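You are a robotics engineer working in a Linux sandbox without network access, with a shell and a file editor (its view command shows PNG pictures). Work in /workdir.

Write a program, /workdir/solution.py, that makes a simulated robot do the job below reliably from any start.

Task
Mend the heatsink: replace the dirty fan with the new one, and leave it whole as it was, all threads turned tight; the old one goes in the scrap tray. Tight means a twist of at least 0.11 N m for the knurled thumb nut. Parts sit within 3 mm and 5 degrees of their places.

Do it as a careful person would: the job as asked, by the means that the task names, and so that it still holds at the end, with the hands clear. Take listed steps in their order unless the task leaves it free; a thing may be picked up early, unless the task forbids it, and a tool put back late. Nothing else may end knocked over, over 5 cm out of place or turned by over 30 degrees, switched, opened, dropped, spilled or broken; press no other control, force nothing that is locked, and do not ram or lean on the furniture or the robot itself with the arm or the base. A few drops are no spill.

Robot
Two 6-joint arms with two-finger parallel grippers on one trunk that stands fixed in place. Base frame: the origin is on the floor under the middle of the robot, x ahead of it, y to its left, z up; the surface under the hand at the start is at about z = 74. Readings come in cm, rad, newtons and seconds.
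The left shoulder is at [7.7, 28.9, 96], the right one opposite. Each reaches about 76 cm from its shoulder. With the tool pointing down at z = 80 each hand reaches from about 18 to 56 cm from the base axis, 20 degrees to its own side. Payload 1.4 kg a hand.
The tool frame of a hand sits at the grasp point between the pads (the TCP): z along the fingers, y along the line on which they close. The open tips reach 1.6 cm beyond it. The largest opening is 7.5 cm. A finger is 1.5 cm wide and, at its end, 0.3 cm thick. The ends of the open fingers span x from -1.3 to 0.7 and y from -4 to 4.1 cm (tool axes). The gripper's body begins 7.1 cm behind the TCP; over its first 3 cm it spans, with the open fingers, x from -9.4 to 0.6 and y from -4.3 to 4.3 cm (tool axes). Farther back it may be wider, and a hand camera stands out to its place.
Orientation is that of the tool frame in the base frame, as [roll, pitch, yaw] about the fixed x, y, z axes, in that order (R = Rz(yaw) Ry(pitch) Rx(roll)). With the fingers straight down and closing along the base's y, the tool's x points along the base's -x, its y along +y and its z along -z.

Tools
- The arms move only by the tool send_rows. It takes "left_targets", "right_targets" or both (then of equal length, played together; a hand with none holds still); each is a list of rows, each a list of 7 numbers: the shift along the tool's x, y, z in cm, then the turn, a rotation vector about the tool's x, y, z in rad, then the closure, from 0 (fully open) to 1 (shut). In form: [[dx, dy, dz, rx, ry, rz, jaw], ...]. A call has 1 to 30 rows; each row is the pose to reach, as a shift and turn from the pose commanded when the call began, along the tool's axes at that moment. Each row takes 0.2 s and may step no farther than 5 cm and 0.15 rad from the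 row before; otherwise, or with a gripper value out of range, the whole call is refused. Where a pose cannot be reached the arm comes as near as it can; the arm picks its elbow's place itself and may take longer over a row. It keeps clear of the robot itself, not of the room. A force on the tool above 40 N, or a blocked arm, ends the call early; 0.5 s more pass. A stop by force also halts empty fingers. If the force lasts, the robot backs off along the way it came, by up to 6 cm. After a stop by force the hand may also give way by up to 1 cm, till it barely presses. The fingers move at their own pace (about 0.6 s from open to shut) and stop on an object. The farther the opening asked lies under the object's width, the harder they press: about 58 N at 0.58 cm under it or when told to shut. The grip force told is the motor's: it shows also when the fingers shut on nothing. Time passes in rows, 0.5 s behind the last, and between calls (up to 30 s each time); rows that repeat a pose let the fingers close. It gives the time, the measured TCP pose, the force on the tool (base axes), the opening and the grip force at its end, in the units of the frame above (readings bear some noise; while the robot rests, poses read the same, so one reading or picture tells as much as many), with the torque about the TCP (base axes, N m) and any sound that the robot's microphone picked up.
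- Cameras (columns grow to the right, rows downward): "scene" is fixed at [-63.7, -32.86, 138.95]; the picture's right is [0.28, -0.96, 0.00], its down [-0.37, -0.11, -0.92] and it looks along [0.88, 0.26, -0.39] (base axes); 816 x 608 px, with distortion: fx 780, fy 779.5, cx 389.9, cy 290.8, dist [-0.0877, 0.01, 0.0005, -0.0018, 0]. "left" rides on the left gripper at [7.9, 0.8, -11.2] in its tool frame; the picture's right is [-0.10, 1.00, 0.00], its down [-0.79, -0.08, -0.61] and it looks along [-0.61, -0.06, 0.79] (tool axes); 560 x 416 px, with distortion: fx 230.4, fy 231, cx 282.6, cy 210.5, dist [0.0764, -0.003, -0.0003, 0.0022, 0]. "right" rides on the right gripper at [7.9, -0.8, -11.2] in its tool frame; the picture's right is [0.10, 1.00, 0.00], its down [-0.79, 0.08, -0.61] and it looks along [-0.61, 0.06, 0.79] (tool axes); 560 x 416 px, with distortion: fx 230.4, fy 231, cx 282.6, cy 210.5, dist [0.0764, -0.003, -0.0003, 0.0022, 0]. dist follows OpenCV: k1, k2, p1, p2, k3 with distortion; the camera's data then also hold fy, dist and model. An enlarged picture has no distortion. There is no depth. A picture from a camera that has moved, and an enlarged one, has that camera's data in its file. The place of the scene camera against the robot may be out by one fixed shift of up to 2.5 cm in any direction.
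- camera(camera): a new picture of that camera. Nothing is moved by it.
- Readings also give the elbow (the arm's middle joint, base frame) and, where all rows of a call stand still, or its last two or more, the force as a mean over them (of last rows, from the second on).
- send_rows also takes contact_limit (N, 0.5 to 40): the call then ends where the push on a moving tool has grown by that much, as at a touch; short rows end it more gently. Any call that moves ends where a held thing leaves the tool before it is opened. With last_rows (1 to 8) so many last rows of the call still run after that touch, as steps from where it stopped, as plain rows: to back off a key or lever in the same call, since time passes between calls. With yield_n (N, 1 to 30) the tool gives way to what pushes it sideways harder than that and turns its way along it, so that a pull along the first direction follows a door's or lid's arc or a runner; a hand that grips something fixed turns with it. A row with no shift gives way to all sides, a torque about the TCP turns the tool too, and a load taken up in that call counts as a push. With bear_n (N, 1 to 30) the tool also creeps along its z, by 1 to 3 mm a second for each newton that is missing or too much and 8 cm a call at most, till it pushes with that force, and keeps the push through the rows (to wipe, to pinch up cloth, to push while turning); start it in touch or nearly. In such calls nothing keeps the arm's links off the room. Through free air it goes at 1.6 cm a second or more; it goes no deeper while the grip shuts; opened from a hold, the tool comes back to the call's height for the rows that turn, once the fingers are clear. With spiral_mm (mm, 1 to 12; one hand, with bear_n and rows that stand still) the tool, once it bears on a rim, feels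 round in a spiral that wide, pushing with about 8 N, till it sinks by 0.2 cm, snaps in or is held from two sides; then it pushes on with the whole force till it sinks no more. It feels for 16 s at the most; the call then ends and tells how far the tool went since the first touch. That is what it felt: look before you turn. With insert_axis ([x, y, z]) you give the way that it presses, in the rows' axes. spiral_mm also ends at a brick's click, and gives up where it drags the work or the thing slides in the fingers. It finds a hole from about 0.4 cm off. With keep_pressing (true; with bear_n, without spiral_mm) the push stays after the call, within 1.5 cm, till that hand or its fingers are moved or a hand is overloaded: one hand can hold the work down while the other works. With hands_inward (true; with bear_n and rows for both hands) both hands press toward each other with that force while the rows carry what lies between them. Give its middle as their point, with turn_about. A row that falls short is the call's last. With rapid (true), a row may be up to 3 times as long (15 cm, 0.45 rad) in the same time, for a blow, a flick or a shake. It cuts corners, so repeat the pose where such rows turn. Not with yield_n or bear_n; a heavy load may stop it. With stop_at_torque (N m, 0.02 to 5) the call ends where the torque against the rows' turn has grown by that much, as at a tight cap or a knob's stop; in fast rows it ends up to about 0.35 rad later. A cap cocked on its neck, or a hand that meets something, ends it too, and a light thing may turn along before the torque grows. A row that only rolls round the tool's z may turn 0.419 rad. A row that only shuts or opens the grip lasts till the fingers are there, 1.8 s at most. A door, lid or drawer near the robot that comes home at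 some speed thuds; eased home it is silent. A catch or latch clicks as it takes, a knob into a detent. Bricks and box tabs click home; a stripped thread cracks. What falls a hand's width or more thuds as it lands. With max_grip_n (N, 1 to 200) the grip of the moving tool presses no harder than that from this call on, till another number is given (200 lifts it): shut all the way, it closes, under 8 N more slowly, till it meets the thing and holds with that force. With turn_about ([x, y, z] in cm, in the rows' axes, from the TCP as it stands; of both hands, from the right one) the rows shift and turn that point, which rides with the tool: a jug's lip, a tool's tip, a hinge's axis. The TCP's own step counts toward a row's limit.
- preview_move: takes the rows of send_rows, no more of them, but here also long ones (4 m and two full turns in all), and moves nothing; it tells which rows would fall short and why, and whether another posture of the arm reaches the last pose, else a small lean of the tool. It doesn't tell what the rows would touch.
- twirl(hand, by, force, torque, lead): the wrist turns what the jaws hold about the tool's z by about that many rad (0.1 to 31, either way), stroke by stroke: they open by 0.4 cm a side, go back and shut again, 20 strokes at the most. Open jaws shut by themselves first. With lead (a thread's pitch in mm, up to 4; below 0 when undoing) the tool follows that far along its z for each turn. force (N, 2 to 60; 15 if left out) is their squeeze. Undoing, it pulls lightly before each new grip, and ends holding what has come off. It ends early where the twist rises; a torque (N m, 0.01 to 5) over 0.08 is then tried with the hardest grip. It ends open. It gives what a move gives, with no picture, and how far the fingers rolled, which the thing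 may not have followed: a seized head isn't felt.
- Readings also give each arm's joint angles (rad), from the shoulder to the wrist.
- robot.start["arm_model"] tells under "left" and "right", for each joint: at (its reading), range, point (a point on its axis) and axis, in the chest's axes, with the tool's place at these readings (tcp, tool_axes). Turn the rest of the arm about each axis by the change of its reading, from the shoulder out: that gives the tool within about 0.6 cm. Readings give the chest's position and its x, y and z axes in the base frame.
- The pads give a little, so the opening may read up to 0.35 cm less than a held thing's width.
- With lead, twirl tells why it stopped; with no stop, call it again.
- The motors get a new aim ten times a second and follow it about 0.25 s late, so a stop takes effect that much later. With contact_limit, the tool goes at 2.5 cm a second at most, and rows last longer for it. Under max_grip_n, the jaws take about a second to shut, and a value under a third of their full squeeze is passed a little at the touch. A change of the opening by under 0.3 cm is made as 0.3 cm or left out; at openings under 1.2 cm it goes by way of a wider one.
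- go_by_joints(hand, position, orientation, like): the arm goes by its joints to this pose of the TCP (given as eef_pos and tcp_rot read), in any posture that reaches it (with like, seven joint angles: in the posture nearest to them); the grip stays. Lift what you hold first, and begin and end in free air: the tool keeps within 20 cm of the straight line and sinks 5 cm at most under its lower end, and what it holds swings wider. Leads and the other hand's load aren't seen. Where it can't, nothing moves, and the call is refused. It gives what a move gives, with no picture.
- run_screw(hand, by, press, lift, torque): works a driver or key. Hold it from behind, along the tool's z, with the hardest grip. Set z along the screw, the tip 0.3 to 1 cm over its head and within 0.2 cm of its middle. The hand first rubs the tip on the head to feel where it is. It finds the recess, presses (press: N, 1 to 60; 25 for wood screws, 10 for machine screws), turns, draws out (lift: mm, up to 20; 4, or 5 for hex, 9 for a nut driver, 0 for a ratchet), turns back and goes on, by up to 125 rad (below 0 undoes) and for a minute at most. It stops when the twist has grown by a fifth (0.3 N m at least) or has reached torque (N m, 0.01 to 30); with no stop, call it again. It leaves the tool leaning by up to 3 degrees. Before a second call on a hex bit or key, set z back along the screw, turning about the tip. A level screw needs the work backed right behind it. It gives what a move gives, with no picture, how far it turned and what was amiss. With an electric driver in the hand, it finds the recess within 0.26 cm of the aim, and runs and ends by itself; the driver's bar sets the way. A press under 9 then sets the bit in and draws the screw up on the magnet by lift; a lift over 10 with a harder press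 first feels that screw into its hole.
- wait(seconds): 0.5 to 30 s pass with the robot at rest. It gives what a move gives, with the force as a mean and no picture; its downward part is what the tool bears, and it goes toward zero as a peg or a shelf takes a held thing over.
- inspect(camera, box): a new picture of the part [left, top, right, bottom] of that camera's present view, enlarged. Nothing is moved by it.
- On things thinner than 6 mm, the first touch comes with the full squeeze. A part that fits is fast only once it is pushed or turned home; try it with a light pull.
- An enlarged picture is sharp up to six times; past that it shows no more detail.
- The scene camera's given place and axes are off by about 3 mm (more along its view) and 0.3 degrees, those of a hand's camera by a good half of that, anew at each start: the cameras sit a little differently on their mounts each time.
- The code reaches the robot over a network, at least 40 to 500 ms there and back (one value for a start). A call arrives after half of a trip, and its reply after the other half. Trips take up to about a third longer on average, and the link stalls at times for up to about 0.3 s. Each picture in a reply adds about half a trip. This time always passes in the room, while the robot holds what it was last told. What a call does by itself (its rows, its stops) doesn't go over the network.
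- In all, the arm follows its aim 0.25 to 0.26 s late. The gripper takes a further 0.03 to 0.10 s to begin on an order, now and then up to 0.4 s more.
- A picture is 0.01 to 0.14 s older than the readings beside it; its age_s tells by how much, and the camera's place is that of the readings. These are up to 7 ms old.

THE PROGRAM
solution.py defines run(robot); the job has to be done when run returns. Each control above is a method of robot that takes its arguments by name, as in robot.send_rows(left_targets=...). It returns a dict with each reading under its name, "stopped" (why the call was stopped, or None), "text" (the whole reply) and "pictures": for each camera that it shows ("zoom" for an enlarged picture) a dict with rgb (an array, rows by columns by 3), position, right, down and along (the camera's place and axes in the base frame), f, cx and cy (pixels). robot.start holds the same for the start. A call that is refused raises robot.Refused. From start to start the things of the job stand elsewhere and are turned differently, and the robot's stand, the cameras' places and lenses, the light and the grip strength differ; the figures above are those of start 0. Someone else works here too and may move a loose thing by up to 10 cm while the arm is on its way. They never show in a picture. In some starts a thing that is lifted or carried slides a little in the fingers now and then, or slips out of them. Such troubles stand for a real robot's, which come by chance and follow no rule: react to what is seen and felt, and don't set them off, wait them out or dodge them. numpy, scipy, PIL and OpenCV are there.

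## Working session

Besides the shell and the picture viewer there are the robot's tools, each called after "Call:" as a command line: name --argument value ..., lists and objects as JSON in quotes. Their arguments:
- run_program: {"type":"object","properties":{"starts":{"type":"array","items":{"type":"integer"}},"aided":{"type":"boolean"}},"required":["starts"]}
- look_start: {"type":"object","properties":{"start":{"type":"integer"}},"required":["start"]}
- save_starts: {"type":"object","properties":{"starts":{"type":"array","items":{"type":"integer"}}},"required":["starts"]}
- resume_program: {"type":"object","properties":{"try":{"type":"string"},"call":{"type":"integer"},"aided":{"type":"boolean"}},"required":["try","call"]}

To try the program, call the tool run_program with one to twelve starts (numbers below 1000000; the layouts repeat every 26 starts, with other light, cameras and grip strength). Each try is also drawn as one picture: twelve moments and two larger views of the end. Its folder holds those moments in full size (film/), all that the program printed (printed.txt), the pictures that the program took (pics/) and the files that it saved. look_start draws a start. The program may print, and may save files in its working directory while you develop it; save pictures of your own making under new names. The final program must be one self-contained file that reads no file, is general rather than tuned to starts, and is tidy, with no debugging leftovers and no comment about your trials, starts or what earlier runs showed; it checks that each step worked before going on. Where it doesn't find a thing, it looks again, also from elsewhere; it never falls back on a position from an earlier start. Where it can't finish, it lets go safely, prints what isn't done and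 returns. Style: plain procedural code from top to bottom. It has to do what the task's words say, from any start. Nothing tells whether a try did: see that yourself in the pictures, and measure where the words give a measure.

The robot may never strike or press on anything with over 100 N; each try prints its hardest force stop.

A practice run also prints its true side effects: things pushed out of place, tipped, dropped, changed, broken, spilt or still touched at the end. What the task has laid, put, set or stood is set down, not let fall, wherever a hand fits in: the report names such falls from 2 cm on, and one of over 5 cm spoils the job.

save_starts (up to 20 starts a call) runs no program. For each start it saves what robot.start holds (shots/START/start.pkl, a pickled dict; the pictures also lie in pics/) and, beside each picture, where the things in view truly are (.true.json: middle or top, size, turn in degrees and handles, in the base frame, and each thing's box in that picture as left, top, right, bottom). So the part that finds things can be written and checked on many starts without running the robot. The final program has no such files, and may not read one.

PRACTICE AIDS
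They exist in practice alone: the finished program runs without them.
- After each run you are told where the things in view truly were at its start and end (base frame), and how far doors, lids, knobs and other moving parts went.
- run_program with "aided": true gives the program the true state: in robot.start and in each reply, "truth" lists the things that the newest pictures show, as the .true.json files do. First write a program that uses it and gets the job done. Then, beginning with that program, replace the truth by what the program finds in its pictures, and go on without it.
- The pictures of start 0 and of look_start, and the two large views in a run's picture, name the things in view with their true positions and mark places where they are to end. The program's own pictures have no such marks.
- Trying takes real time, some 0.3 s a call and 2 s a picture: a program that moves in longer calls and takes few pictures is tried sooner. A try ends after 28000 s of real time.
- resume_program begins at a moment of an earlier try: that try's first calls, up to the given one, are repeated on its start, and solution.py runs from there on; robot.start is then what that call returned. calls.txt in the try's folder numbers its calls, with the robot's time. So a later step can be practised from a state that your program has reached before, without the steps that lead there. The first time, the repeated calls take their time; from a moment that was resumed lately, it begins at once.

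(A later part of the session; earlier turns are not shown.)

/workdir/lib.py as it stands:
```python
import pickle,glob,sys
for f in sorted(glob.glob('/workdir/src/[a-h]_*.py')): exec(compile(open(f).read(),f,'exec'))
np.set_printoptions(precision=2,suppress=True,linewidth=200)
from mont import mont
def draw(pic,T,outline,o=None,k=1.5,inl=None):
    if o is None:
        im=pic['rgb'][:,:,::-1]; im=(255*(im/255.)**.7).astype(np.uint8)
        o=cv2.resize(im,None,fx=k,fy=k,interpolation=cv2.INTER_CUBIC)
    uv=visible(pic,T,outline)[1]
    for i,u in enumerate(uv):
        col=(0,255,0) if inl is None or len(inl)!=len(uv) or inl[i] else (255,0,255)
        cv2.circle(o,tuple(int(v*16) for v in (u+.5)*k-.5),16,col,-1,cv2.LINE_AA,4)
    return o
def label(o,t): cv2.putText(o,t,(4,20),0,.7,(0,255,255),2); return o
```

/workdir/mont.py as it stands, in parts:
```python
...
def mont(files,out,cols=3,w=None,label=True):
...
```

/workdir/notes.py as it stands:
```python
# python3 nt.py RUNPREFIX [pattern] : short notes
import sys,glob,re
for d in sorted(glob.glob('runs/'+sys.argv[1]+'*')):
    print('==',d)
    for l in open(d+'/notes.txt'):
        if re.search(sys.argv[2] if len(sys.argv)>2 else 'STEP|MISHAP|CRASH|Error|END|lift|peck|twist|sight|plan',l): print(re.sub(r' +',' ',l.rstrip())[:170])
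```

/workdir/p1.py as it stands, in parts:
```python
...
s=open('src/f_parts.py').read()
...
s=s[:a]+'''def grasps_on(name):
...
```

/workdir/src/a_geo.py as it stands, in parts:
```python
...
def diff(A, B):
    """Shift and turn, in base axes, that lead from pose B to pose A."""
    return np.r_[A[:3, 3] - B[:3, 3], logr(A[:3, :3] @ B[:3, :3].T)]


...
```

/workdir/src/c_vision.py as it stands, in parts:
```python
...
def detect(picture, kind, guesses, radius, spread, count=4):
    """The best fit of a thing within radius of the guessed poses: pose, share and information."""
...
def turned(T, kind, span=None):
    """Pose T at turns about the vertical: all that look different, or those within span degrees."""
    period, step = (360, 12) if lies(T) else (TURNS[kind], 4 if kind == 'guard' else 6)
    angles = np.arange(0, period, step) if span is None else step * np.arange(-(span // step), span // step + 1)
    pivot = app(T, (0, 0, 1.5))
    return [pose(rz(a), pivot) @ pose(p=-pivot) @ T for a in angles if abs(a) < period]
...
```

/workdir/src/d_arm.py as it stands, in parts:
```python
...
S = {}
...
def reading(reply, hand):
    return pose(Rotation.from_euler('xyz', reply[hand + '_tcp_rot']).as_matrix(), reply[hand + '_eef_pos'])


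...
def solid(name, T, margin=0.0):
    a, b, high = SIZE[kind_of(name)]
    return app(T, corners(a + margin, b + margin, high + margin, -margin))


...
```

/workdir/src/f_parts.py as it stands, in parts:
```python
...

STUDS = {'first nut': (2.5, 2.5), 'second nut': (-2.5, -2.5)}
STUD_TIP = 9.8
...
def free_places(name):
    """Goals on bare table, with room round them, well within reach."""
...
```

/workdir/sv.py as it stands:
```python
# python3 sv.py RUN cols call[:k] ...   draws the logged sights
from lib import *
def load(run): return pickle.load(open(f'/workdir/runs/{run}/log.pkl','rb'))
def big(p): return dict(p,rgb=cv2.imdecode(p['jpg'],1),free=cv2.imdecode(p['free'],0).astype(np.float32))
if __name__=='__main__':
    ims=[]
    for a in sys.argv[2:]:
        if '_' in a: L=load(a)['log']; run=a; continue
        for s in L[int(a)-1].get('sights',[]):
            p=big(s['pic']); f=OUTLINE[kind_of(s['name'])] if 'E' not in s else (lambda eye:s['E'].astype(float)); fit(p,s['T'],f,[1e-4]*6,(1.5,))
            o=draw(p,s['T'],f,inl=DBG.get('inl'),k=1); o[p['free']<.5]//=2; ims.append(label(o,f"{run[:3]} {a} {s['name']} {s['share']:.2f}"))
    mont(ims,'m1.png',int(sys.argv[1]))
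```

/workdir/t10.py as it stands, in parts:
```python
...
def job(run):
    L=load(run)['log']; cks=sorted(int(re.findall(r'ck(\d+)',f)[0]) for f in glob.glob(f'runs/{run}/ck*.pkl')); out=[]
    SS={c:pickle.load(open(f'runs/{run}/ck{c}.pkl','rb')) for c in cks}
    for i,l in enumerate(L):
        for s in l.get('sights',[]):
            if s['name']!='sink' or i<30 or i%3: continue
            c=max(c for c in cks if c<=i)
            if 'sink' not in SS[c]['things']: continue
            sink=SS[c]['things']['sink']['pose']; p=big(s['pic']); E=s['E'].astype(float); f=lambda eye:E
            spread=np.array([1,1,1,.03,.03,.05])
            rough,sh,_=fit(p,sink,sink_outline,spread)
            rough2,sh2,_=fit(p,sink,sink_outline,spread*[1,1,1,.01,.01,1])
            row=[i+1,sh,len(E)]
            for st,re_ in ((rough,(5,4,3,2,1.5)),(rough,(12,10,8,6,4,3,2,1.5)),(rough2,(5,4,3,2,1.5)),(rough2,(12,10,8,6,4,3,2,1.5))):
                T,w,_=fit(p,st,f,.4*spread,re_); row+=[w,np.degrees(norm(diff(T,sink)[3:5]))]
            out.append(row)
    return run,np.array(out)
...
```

View /workdir/m1.png

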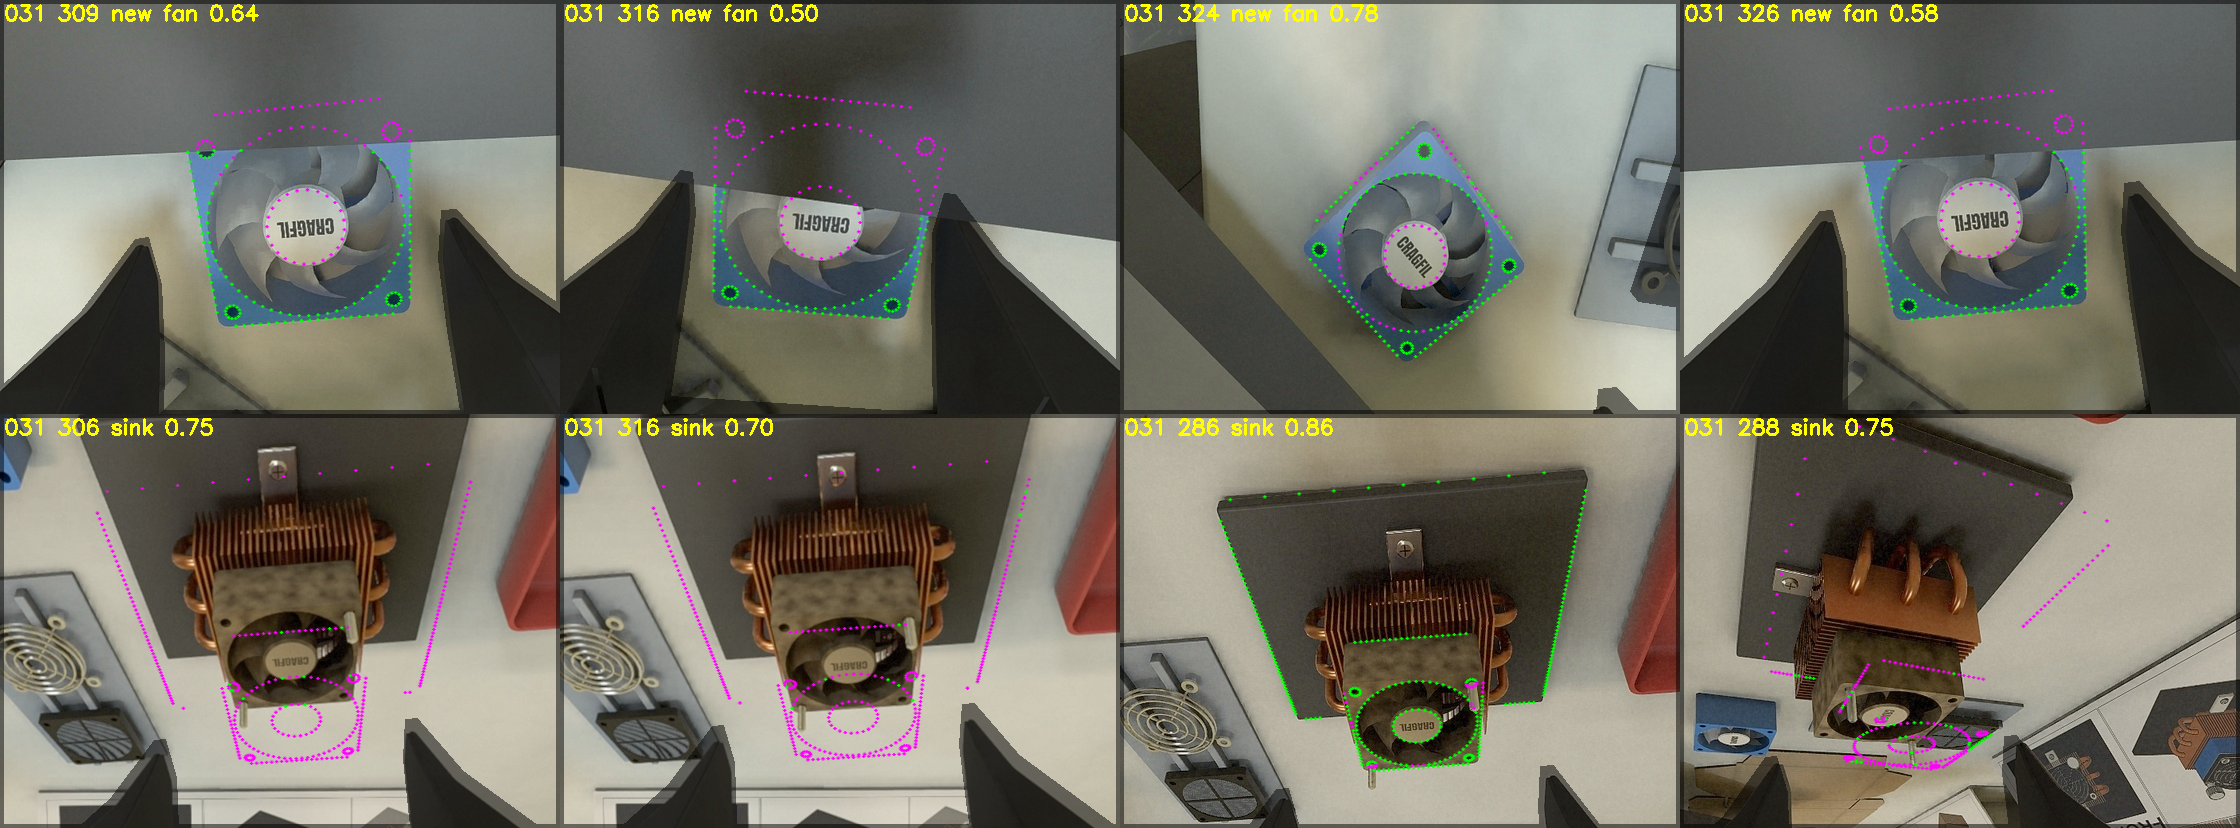

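```bash
cd /workdir && cat > t14.py <<'EOF'
from sv import *
for run,cs in (('031_start115',(304,306,310,316,320,323,329,333,339)),('031_start202',(286,288))):
    L=load(run)['log']
    for c in cs:
        l=L[c-1]; m=L[c-2]; s=l['sights'][0]; p=big(s['pic']); r=m['r']
        T,sh,_=detect(p,'sink',turned(s['T'],'sink',18),4,2*np.array([1,1,1,.03,.03,.05]))
        print(c,np.array(r['left_joint angles']),'res',diff(reading(r,'left'),l['cmd']['left'])*[10,10,10,57,57,57],'age',s['pic'].get('age_s'),'det %.2f'%sh,diff(T,s['T'])*[10,10,10,57,57,57],[k for k in l['r'] if 'left_eef' in k])
EOF
python3 t14.py
```

```text
304 [0.88 0.9  0.   0.92 0.92 1.89 0.61] res [ 1.77  1.44  2.07 -0.16 -0.    0.07] age 0.12 det 1.00 [-0.11  0.07  0.18 -0.06  0.17 -0.06] []
306 [0.76 1.13 0.   0.44 1.23 1.55 0.  ] res [-3.67  2.4  -4.26  1.07  0.85  0.13] age 0.105 det 0.71 [-17.99  20.94 -13.02   2.35   2.44  -0.05] []
310 [ 0.76  1.06  0.    0.48  1.23  1.55 -0.  ] res [ 1.25 -0.99  1.54 -0.13 -0.34 -0.07] age 0.098 det 0.96 [ 0.03 -0.    0.03 -0.04  0.03 -0.  ] []
316 [0.76 1.15 0.   0.44 1.23 1.55 0.01] res [ -3.03   2.17 -10.04   1.37   1.32   0.53] age 0.099 det 0.73 [-17.07  19.84 -11.52   1.09   0.11   0.7 ] []
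320 [0.76 1.03 0.   0.53 1.19 1.55 0.  ] res [ 4.46 -3.6   6.52 -1.09 -1.54  0.24] age 0.102 det 0.71 [  9.49 -14.85  18.81   2.95  -6.28   0.06] []
323 [0.76 1.04 0.   0.52 1.22 1.55 0.  ] res [ 0.42 -0.61  3.03 -0.07 -0.46  0.24] age 0.121 det 0.82 [-0.95  0.42  0.08  1.17 -0.73 -0.03] []
329 [0.76 1.13 0.   0.45 1.23 1.55 0.  ] res [-2.08  2.23 -3.42  0.91  0.65  0.3 ] age 0.122 det 0.74 [-15.19  19.37 -11.     2.11   2.16   0.06] []
333 [ 0.76  1.04  0.    0.5   1.21  1.55 -0.01] res [ 1.87 -3.41  8.18 -0.8  -1.24 -0.24] age 0.099 det 0.93 [ 3.08 -3.2  -0.08  0.13  0.18 -0.01] []
339 [0.76 1.08 0.   0.53 1.17 1.55 0.  ] res [-0.68  0.02 -0.49  0.07 -0.24  0.29] age 0.103 det 0.83 [-0.8   0.16  0.14  1.07 -0.91 -0.01] []
286 [ 0.75  0.7   0.    1.15  0.94  1.55 -0.01] res [ 0.41  1.53  1.96  0.06 -0.22  0.15] age 0.044 det 0.87 [-0.98  0.47  0.16  1.1  -0.74 -0.02] []
288 [ 0.48  1.13  0.    0.57  1.39  0.86 -1.37] res [-3.55  1.31 -8.09  1.35  1.54  0.24] age 0.039 det 0.74 [-10.08  13.58  -6.91   2.55   0.96   0.17] []
```

```bash
cd /workdir && ls runs/031_start106/ck*; python3 notes.py 031_start106 '.' | grep -v "no arm" | cut -c1-110 | awk 'NR<22 || /STEP|plan|sight/'; cat > t15.py <<'EOF'
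from sv import *
import re
ims=[]
for run in ('031_start106','031_start104','031_start126','031_start119'):
    c=sorted(int(re.findall(r'ck(\d+)',f)[0]) for f in glob.glob(f'runs/{run}/ck*.pkl'))[2]
    S.clear(); S.update(pickle.load(open(f'runs/{run}/ck{c}.pkl','rb')))
    o=cv2.resize(np.uint8(S['bare'])[::-1,::-1]*200,None,fx=3,fy=3,interpolation=0); o=cv2.cvtColor(o,cv2.COLOR_GRAY2BGR)
    P=lambda p:(int((34-p[1])*6),int((76-p[0])*6))
    for n,t in S['things'].items():
        if not t['mounted']: cv2.polylines(o,[np.int32([P(q) for q in solid(n,t['pose'])[[0,2,6,4]]])],True,(0,0,255))
    for c_,T in free_places('second nut')[::8]: cv2.putText(o,'%.0f'%c_,P(T[:3,3]),0,.4,(0,160,0),1)
    ims.append(o)
mont(ims,'m1.png',4)
EOF
python3 t15.py
```

```text
runs/031_start106/ck0.pkl
runs/031_start106/ck146.pkl
runs/031_start106/ck20.pkl
== runs/031_start106
[0] STEP find the things 0 0
[8] learn left [ -0.18 0.02 -11.56 -0.53 3.19 -0.05] 2.32
[10] learn left [-1.32 3.19 1.28 0.38 0.06 -0.22] 1.57
[12] learn left [-0.38 -0.82 0.3 -0.15 0.26 -0.02] 0.95
[16] sink share 0.35 0.67
[16] learn right [ 10.48 -14.78 -10.53 -0.51 0.77 -4.8 ] 3.55
[18] learn right [-11.36 -10.49 1.46 -0.87 0.51 0.14] 32.69
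[20] learn right [-2.13 -3.17 1.69 0. 0.53 0.01] 8.60
[20] STEP take off the first nut 24 None
[23] learn left [-0.12 -1.43 2.21 0.02 -0.35 -0.13] 2.59
[25] learn left [-0.1 -0.62 -0.22 -0.07 0.09 -0.03] 0.42
[27] learn left [ 0.02 -0.45 0.34 0.17 -0.09 -0.05] 1.42
[29] sink share 0.78 0.83
[29] learn left [ 0.09 0.58 -0.32 -0.16 0.04 0.26] 3.23
[34] stroke [-0.09 0.2 -0.23] 0.90 0.00 0.02
[41] stroke [-0.12 0.26 -0.03] 0.83 -0.05 0.02
[48] stroke [-0.12 0.27 0.35] 0.87 -0.03 0.02
[57] stroke [-0.09 0.19 0.56] 0.85 -0.03 0.01
[64] stroke [-0.05 0.11 1.01] 0.85 0.02 0.03
[71] stroke [-0.06 0.14 1.31] 0.83 0.00 0.04
[139] plan first nut 0.13 left tilt 12 turn 19 goal [35. 9.5 74. ] 135
[142] sight first nut held 0.69 [ 1.25 -0.93 1.35 0.07 -0.07 0. ]
[146] sight first nut 0.91 [ 1.52 1.82 -0.3 -0.03 0.09 -7.78]
[146] STEP take off the second nut 313 None
```

View /workdir/m1.png

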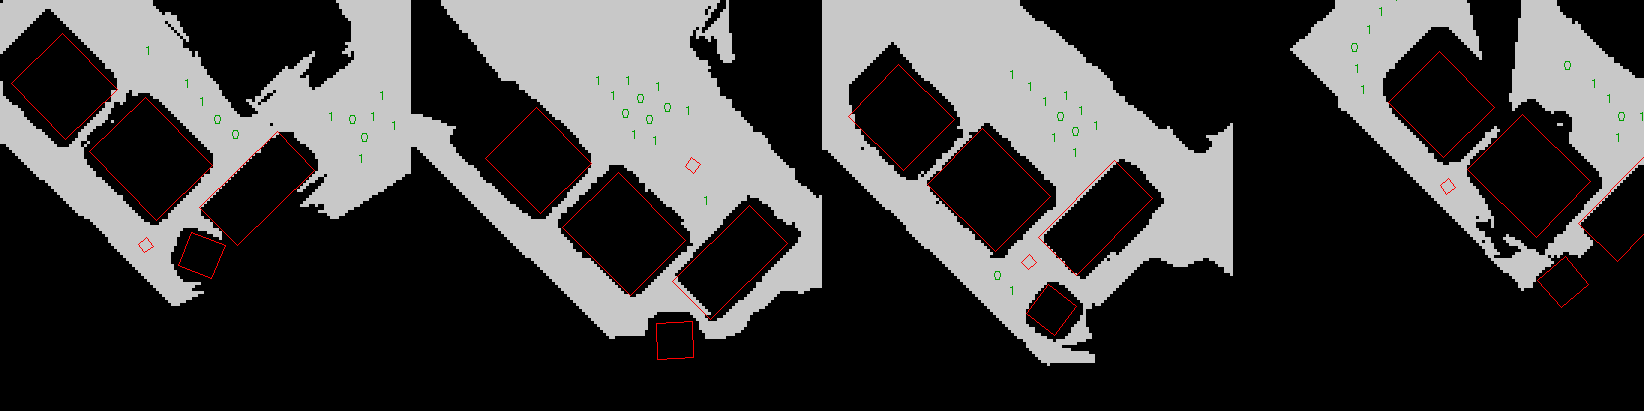

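```bash
cd /workdir && wc -l src/* && cat src/a_geo.py src/b_models.py
```

```text
   87 src/a_geo.py
  121 src/b_models.py
  164 src/c_vision.py
  297 src/d_arm.py
  227 src/e_look.py
  303 src/f_parts.py
  195 src/g_nuts.py
   71 src/h_job.py
   61 src/z_dev.py
 1526 total
"""Replaces the dirty fan of a heatsink. Lengths are in cm; poses are 4 x 4 matrices."""
import cv2
import numpy as np
from scipy.spatial.transform import Rotation

rad = np.radians
TABLE = 74.0
HANDS = ('left', 'right')


# ---------------------------------------------------------------- poses

def pose(R=np.eye(3), p=(0, 0, 0)):
    T = np.eye(4)
    T[:3, :3], T[:3, 3] = R, p
    return T


def inv(T):
    return pose(T[:3, :3].T, -T[:3, :3].T @ T[:3, 3])


def rotv(v):
    return cv2.Rodrigues(np.array(v, float))[0]


def logr(R):
    return Rotation.from_matrix(R).as_rotvec()


def rz(degrees):
    return rotv([0, 0, rad(degrees)])


def spin(degrees):
    return pose(rz(degrees))


def app(T, points):
    return np.asarray(points, float) @ T[:3, :3].T + T[:3, 3]


def diff(A, B):
    """Shift and turn, in base axes, that lead from pose B to pose A."""
    return np.r_[A[:3, 3] - B[:3, 3], logr(A[:3, :3] @ B[:3, :3].T)]


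def shift(T, step):
    return pose(rotv(step[3:]) @ T[:3, :3], T[:3, 3] + step[:3])


def up(T, z):
    return pose(T[:3, :3], T[:3, 3] + [0, 0, z])


def norm(v):
    return float(np.linalg.norm(v))


def unit(v):
    return v / (np.linalg.norm(v, axis=-1, keepdims=True) + 1e-12)


def wrap(degrees, period=360):
    return (degrees + period / 2) % period - period / 2


def yaw_of(T):
    return np.degrees(np.arctan2(T[1, 0], T[0, 0]))


def lean_of(T):
    return np.degrees(np.arccos(np.clip(T[2, 2], -1, 1)))


def lies(T):
    return lean_of(T) > 45


def rigid(axes, place):
    u, _, v = np.linalg.svd(np.array(axes).T)
    return pose(u @ v, place)


def corners(a, b, high, low=0):
    return np.array([(x, y, z) for x in (-a, a) for y in (-b, b) for z in (low, high)], float)


# ---------------------------------------------------------------- outlines of the things
# An outline has one row per edge point: place, direction of the edge, outward direction, and
# polarity (1: brighter outside, -1: darker outside, 0: either) and, for a wire, its radius.
# It depends on the eye's place.


def line(a, b, outward, polarity, n, wire=0):
    a, b = np.array(a, float), np.array(b, float)
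    places = a + (b - a) * (np.arange(n)[:, None] + 0.5) / n
    return np.c_[places, np.tile(np.r_[unit(b - a), outward, polarity, wire], (n, 1))]


def circle(centre, radius, polarity, n, wire=0):
    a = (np.arange(n) + 0.5) * 2 * np.pi / n
    c, s = np.cos(a), np.sin(a)
    outward = np.c_[c, s, 0 * a]
    return np.c_[centre + radius * outward, -s, c, 0 * a, outward, np.tile((polarity, wire), (n, 1))]


def rod(eye, core, radius):
    """Both flanks of a round rod that runs along the given core."""
    side = unit(np.cross(core[:, 3:6], eye - core[:, :3]))
    return np.vstack([np.c_[core[:, :3] + s * radius * side, core[:, 3:6], s * side, core[:, 9:]]
                      for s in (-1, 1)])


def block(eye, a, b, low, high, polarity, n):
    """The level edges that bound a box against its background."""
    edges = []
    for x, y in ((1, 0), (-1, 0), (0, 1), (0, -1)):
        outward, along = np.array([x, y, 0]), np.array([y, x, 0]) * (np.array([a, b, 0]) - 0.4)
        middle = outward * [a, b, 0]
        middle = middle + [0, 0, low if (eye - middle) @ outward > 0 else high]
        edges.append(line(middle - along, middle + along, outward, polarity, n))
    return np.vstack(edges)


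def holes(height, radius, polarity, n, wire=0):
    return [circle((x, y, height), radius, polarity, n, wire) for x in (-2.5, 2.5) for y in (-2.5, 2.5)]


def facing(eye, edges):
    return ((eye - edges[:, :3]) * edges[:, 6:9]).sum(1) > 0


def sink_outline(eye):
    """The edges of the base plate that the fins, the pipes and the stack leave in view."""
    edges = block(eye, 7.993, 6.491, 0.394, 1.0, 1, 50)
    for a, b, high in ((4.2, 4.0, 6.0), (6.0, 2.8, 4.5), (3.5, 3.5, 11.3)):
        near, far = ((np.array(c) - edges[:, :3]) / (eye - edges[:, :3] + 1e-9) for c in ((-a, -b, 1), (a, b, high)))
        edges = edges[np.maximum(near, far).min(1) < np.maximum(np.minimum(near, far).max(1), 0)]
    return edges


def rest_outline(eye):
    return block(eye, 4.5, 9, 0.1, 0.3, 1, 80)


def tray_outline(eye):
    """From close by, the inner rim of a near wall stands in for its foot, which may be out of view."""
    outer, inner = block(eye, 6.5, 6, 0.3, 3.5, 1, 60), block(eye, 6.2, 5.7, 3.5, 3.5, 0, 60)
    return np.where((facing(eye, outer) & (norm(eye) < 24))[:, None], inner, outer)


def fan_outline(eye):
    return np.vstack([block(eye, 3, 3, 0, 2.51, 0, 20), circle((0, 0, 2.51), 2.84, 0, 60),
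                      circle((0, 0, 2.437), 1.125, -1, 24), *holes(2.51, 0.225, 1, 12)])


def filter_outline(eye):
    bars = [line(rz(a) @ (0.3, 0.1 * s, 0.62), rz(a) @ (2.5, 0.1 * s, 0.62), rz(a) @ (0, s, 0), 1, 6)
            for a in (0, 90, 180, 270) for s in (-1, 1)]
    return np.vstack([block(eye, 3, 3, 0, 0.71, 1, 24), circle((0, 0, 0.62), 2.683, -1, 48),
                      *bars, *holes(0.71, 0.225, 1, 8)])


def guard_outline(eye):
    rings = [circle((0, 0, 0.735), radius, 0, n, 0.077)
             for radius, n in ((0.597, 16), (1.147, 24), (1.697, 32), (2.247, 32), (2.738, 32))]
    spokes = [line((0.5 * x, 0.5 * y, 0.59), (1.7 * x, 1.7 * y, 0.59), (x, -y, 0), 0, 12, 0.077)
              for x in (-1, 1) for y in (-1, 1)]
    eyelets = np.vstack(holes(0.168, 0.46, 0, 16))
    eyelets[facing(eye, eyelets), 2] = 0.02
    return np.vstack([*rings, *spokes, eyelets, *holes(0.168, 0.227, 0, 10)])


def nut_outline(eye):
    top, under, rim = circle((0, 0, 1.945), 0.905, 0, 64), circle((0, 0, 1.0), 0.903, 0, 64), circle((0, 0, 2.04), 0.83, 0, 48)
    flanks = rod(eye, line((0, 0, 1.1), (0, 0, 1.85), (0, 0, 0), 0, 8), 0.92)
    if eye[2] > 0.3 * norm(eye):
        return np.vstack([top[~facing(eye, top)], under[facing(eye, under)], rim[facing(eye, rim)], flanks])
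    foot, stem = circle((0, 0, 0), 0.37, 0, 28), rod(eye, line((0, 0, 0.05), (0, 0, 0.75), (0, 0, 0), 0, 12), 0.39)
    return np.vstack([rim[facing(eye, rim) != (eye[2] > 2)], under[facing(eye, under)], foot[facing(eye, foot) != (eye[2] < 0)],
                      flanks, stem])


FINGER = np.array([[-4.005, 0.118, -2.648], [-1.639, -0.029, 0.071], [-0.369, -0.059, 1.304],
                   [0.616, -0.031, 1.401], [0.776, 0.115, 1.49], [0.771, 0.644, -1.435], [0.788, 1.99, -4.686]])


def finger_outline(opening):
    edges = []
    for s in (-1, 1):
        P = (FINGER + [0, opening / 2, 0]) * [1, s, 1]
        for a, side, n in ((0, -1, 16), (1, -1, 10), (2, -1, 8), (4, 1, 16), (5, 1, 20)):
            trim = (P[a + 1] - P[a]) * 0.06
            edges.append(line(P[a] + trim, P[a + 1] - trim, (0, side * s, 0), 1, n))
    return np.vstack(edges)


OUTLINE = {'sink': sink_outline, 'rest': rest_outline, 'tray': tray_outline, 'new fan': fan_outline,
           'dirty fan': fan_outline, 'filter': filter_outline, 'guard': guard_outline, 'nut': nut_outline}
SIZE = {'sink': (8, 6.5, 1), 'rest': (4.5, 9, 1.2), 'tray': (6.5, 6, 3.5), 'new fan': (3, 3, 2.5),
        'dirty fan': (3, 3, 2.5), 'filter': (3, 3, 0.7), 'guard': (3, 3, 0.8), 'nut': (0.9, 0.9, 2)}
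TURNS = {'sink': 180, 'rest': 180, 'tray': 180, 'new fan': 90, 'dirty fan': 90, 'filter': 90, 'guard': 90, 'nut': 1}
# Where a thing shows its colour (half sides and height), and the bounds of its blue-to-red ratio.
TINT = {'sink': (7.3, 5.8, 1, 0.55, 1.7), 'rest': (3.5, 6, 0.3, 0.65, 1.7), 'tray': (3, 3, 1.5, 0, 0.48),
        'new fan': (2.2, 2.2, 2.5, 1.25, 99), 'dirty fan': (2.2, 2.2, 2.5, 0, 0.9)}
# A nut that lies on its side, in a level frame under the middle of its head.
LYING = pose(rotv([0, np.pi / 2, 0]), (-1.52, 0, 0.9))
```

```bash
cd /workdir && cat src/c_vision.py
```

```text
# ---------------------------------------------------------------- finding outlines in pictures
# A picture carries 'camera', the camera's pose in the base frame, and 'free', a mask of the pixels
# that the robot's own hand does not cover.

def project(picture, points):
    X = app(inv(picture['camera']), points)
    z = np.maximum(X[..., 2], 0.5)
    x, y = X[..., 0] / z, X[..., 1] / z
    if 'dist' in picture:
        k1, k2, p1, p2, _ = picture['dist']
        r = np.minimum(x * x + y * y, 4)
        k = 1 + k1 * r + k2 * r * r
        x, y = x * k + 2 * p1 * x * y + p2 * (r + 2 * x * x), y * k + p1 * (r + 2 * y * y) + 2 * p2 * x * y
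    return np.stack([picture['cx'] + picture['f'] * x, picture['cy'] + picture.get('fy', picture['f']) * y], -1) - 0.5


def sample(image, uv):
    uv = uv.astype(np.float32)
    return cv2.remap(image, uv[..., 0], uv[..., 1], cv2.INTER_LINEAR, borderMode=cv2.BORDER_CONSTANT)


def cover(picture, solids):
    """A copy of the picture in which the convex solids (lists of points) count as covered."""
    free = picture.get('free', np.ones(picture['rgb'].shape[:2], np.float32)).copy()
    free[:4], free[-4:], free[:, :4], free[:, -4:] = 0, 0, 0, 0
    for points in solids:
        uv = np.clip(project(picture, points), -1e4, 1e4).astype(np.int32)
        cv2.fillConvexPoly(free, cv2.convexHull(uv), 0)
    return dict(picture, free=free)


def shrunk(picture, k):
    """An undistorted picture at k times its size."""
    M, size = np.float32([[k, 0, (k - 1) / 2], [0, k, (k - 1) / 2]]), tuple(int(k * n) for n in picture['free'].shape[::-1])
    return dict(picture, rgb=cv2.warpAffine(cv2.GaussianBlur(picture['rgb'], (0, 0), 0.35 / k), M, size),
                free=cv2.warpAffine(picture['free'], M, size), **{key: k * picture[key] for key in ('f', 'cx', 'cy')})


def visible(picture, T, outline):
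    """The outline's points that show: base-frame places, pixels, pixel normals and kinds."""
    E = outline(app(inv(T), picture['camera'][:3, 3]))
    places = app(T, E[:, :3])
    uv = project(picture, places)
    along, outward = (project(picture, app(T, E[:, :3] + 0.01 * E[:, k:k + 3])) - uv for k in (3, 6))
    normals = unit(along)[:, ::-1] * [-1, 1]
    normals *= np.where((normals * outward).sum(1) < 0, -1, 1)[:, None]
    keep = sample(picture['free'], uv[None])[0] > 0.99
    return places[keep], uv[keep], normals[keep], E[keep, 9:], keep


def nearest_edges(image, uv, normals, polarity, width, reach):
    """For each point, how many pixels along its normal the best edge lies, and whether there is one.
    A wire is a pair of opposite edges, width pixels to either side."""
    steps = np.arange(-reach - 1, reach + 1.01, 0.5)
    along = (normals[:, ::-1] * [-1, 1])[:, None]
    changes = []
    for side in (-1, 1):
        rays = uv[:, None] + normals[:, None] * (steps + side * width[:, None])[..., None]
        profile = sum(sample(image, rays + k * along) for k in (-2, -1, 0, 1, 2)) / 5
        changes.append(profile[:, 2:] - profile[:, :-2])
    pair = (changes[0] * changes[1]).mean(2) * np.where(width > 0, -1, 1)[:, None]
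    slope = np.where(polarity[:, None] == 0, np.sqrt(np.maximum(pair, -0.3 * pair)), changes[0].mean(2) * polarity[:, None])
    peaks = (slope[:, 1:-1] >= slope[:, :-2]) & (slope[:, 1:-1] > slope[:, 2:])
    merit = np.where(peaks, slope[:, 1:-1], 0) * np.exp(-0.5 * (steps[2:-2] / (reach + 0.5)) ** 2)
    row, best = np.arange(len(uv)), merit.argmax(1) + 1
    a, b, c = slope[row, best - 1], slope[row, best], slope[row, best + 1]
    offset = steps[best + 1] + np.clip(0.25 * (a - c) / np.minimum(a - 2 * b + c, -1e-6), -0.5, 0.5)
    return offset, (merit.max(1) > 0) & (b > 1.2 + 0.015 * profile[row, best + 1].mean(1))


def fit(picture, T, outline, spread, reaches=(8, 6, 4, 3, 2, 2, 1.5)):
    """Draws pose T onto the picture's edges; spread is how far it may be off (cm and rad, base axes).
    Gives the pose, the share of outline points that lie on an edge, and the fit's information matrix."""
    image = cv2.GaussianBlur(picture['rgb'].astype(np.float32), (0, 0), 0.8)
    first, stiffness = T, np.diag(0.5 / np.array(spread) ** 2)
    for reach in reaches:
        places, uv, normals, kinds, keep = visible(picture, T, outline)
        if len(uv) < 30:
            return first, 0.0, np.zeros((6, 6))
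        widths = kinds[:, 1] * picture['f'] / app(inv(picture['camera']), places)[:, 2]
        offset, found = nearest_edges(image, uv, normals, kinds[:, 0], widths, reach)
        pull = np.stack([((project(picture, places + 1e-4 * e) - uv) * normals).sum(1) * 1e4 for e in np.eye(3)], 1)
        J = np.c_[pull, np.cross(places - T[:3, 3], pull)]
        step = np.zeros(6)
        for width in (0.5, 0.35, 0.25, 0.2):
            weight = found / (1 + ((offset - J @ step) / max(width * reach, 0.6)) ** 2) ** 2
            information = (J.T * weight) @ J
            step = np.linalg.solve(information + stiffness, (J.T * weight) @ offset + stiffness @ diff(first, T))
        T = shift(T, step)
    DBG.update(keep=keep, q=uv + normals * offset[:, None], n=normals, J=J, inl=found & (abs(offset - J @ step) < 0.8), uv=uv)
    return T, float((found & (abs(offset - J @ step) < 0.8)).mean()), information


def from_above(picture, centre, radius, cell):
    """The picture redrawn on the level square round centre (rows along x), and which cells it shows."""
    steps = np.arange(-round(radius / cell), round(radius / cell) + 1) * cell
    ground = centre + np.stack(np.meshgrid(steps, steps, [0], indexing='ij'), -1)[:, :, 0]
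    uv = project(picture, ground)
    blur = 0.4 * cell * picture['f'] / norm(picture['camera'][:3, 3] - centre)
    image = cv2.GaussianBlur(picture['rgb'].astype(np.float32), (0, 0), max(blur, 0.5))
    ahead = app(inv(picture['camera']), ground)[..., 2] > 2
    return sample(image, uv), (sample(picture['free'], uv) > 0.99) & ahead


def search(picture, guesses, outline, size, radius, count=4):
    """Slides each guessed pose up to radius over the level; gives the poses that meet most edges."""
    cell = max(size[:2]) / 22
    half = int((np.hypot(*size[:2]) + size[2] * 1.5) / cell)
    centre, eye = app(guesses[0], (0, 0, size[2])), picture['camera'][:3, 3]
    image, shown = from_above(picture, centre, radius + half * cell, cell)
    image = np.log(image + 25)
    gx, gy = (cv2.Sobel(image, cv2.CV_32F, 1 - k, k) / 8 for k in (1, 0))
    field = np.dstack([(gx * gx - gy * gy).mean(2), 2 * (gx * gy).mean(2)])
    field /= np.linalg.norm(field, axis=2, keepdims=True) + 0.02 ** 2
    field = cv2.GaussianBlur(field * cv2.erode(np.float32(shown), np.ones((3, 3)))[..., None], (0, 0), 1.0)
    found = []
    for T in guesses:
        E = outline(app(inv(T), eye))
        a, b = (app(T, E[:, :3] + 0.01 * k * E[:, 3:6]) - eye for k in (0, 1))
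        a, b = ((eye + p * ((centre[2] - eye[2]) / p[:, 2:]) - centre)[:, :2] / cell for p in (a, b))
        angle = 2 * np.arctan2(*(b - a).T[::-1])
        template = np.zeros((2 * half + 1, 2 * half + 1, 2), np.float32)
        np.add.at(template, tuple(np.clip(np.round(a).astype(int) + half, 0, 2 * half).T),
                  -np.c_[np.cos(angle), np.sin(angle)] / len(E))
        score = cv2.matchTemplate(field, template, cv2.TM_CCORR)
        i, j = np.nonzero(score >= cv2.dilate(score, np.ones((9, 9))))
        for k in np.argsort(-score[i, j])[:count]:
            step = (np.array([i[k], j[k]]) - (len(score) - 1) / 2) * cell
            found.append((score[i[k], j[k]], shift(T, np.r_[step, 0, 0, 0, 0])))
    found.sort(key=lambda item: -item[0])
    DBG['scores'] = [s for s, _ in found[:count]]
    return [T for _, T in found[:count]]


def has_tint(picture, T, kind):
    if kind not in TINT:
        return True
    a, b, z, low, high = TINT[kind]
    uv = project(picture, app(T, corners(a, b, z, z)))[None]
    colours = sample(cv2.blur(picture['rgb'], (3, 3)), uv)[0][sample(picture['free'], uv)[0] > 0.99] + 3.0
    return len(colours) == 0 or low < np.median(colours[:, 2] / colours[:, 0]) < high


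def detect(picture, kind, guesses, radius, spread, count=4):
    """The best fit of a thing within radius of the guessed poses: pose, share and information."""
    outline, best = OUTLINE[kind], (guesses[0], 0.0, None)
    scale = picture['f'] * max(SIZE[kind][:2]) / norm(picture['camera'][:3, 3] - guesses[0][:3, 3])
    reaches = [max(r * np.clip(scale / 140, 0.5, 1.6), 2) for r in (10, 8, 6, 4, 3, 2, 1)] + [1.5]
    for T in search(picture, guesses, outline, SIZE[kind], radius, count):
        result = fit(picture, T, outline, spread, reaches)
        if result[1] > best[1] and visible(picture, result[0], outline)[4].mean() > 0.45 and has_tint(picture, result[0], kind):
            best = result
    return best


def turned(T, kind, span=None):
    """Pose T at turns about the vertical: all that look different, or those within span degrees."""
    period, step = (360, 12) if lies(T) else (TURNS[kind], 4 if kind == 'guard' else 6)
    angles = np.arange(0, period, step) if span is None else step * np.arange(-(span // step), span // step + 1)
    pivot = app(T, (0, 0, 1.5))
    return [pose(rz(a), pivot) @ pose(p=-pivot) @ T for a in angles if abs(a) < period]
DBG = {}
```

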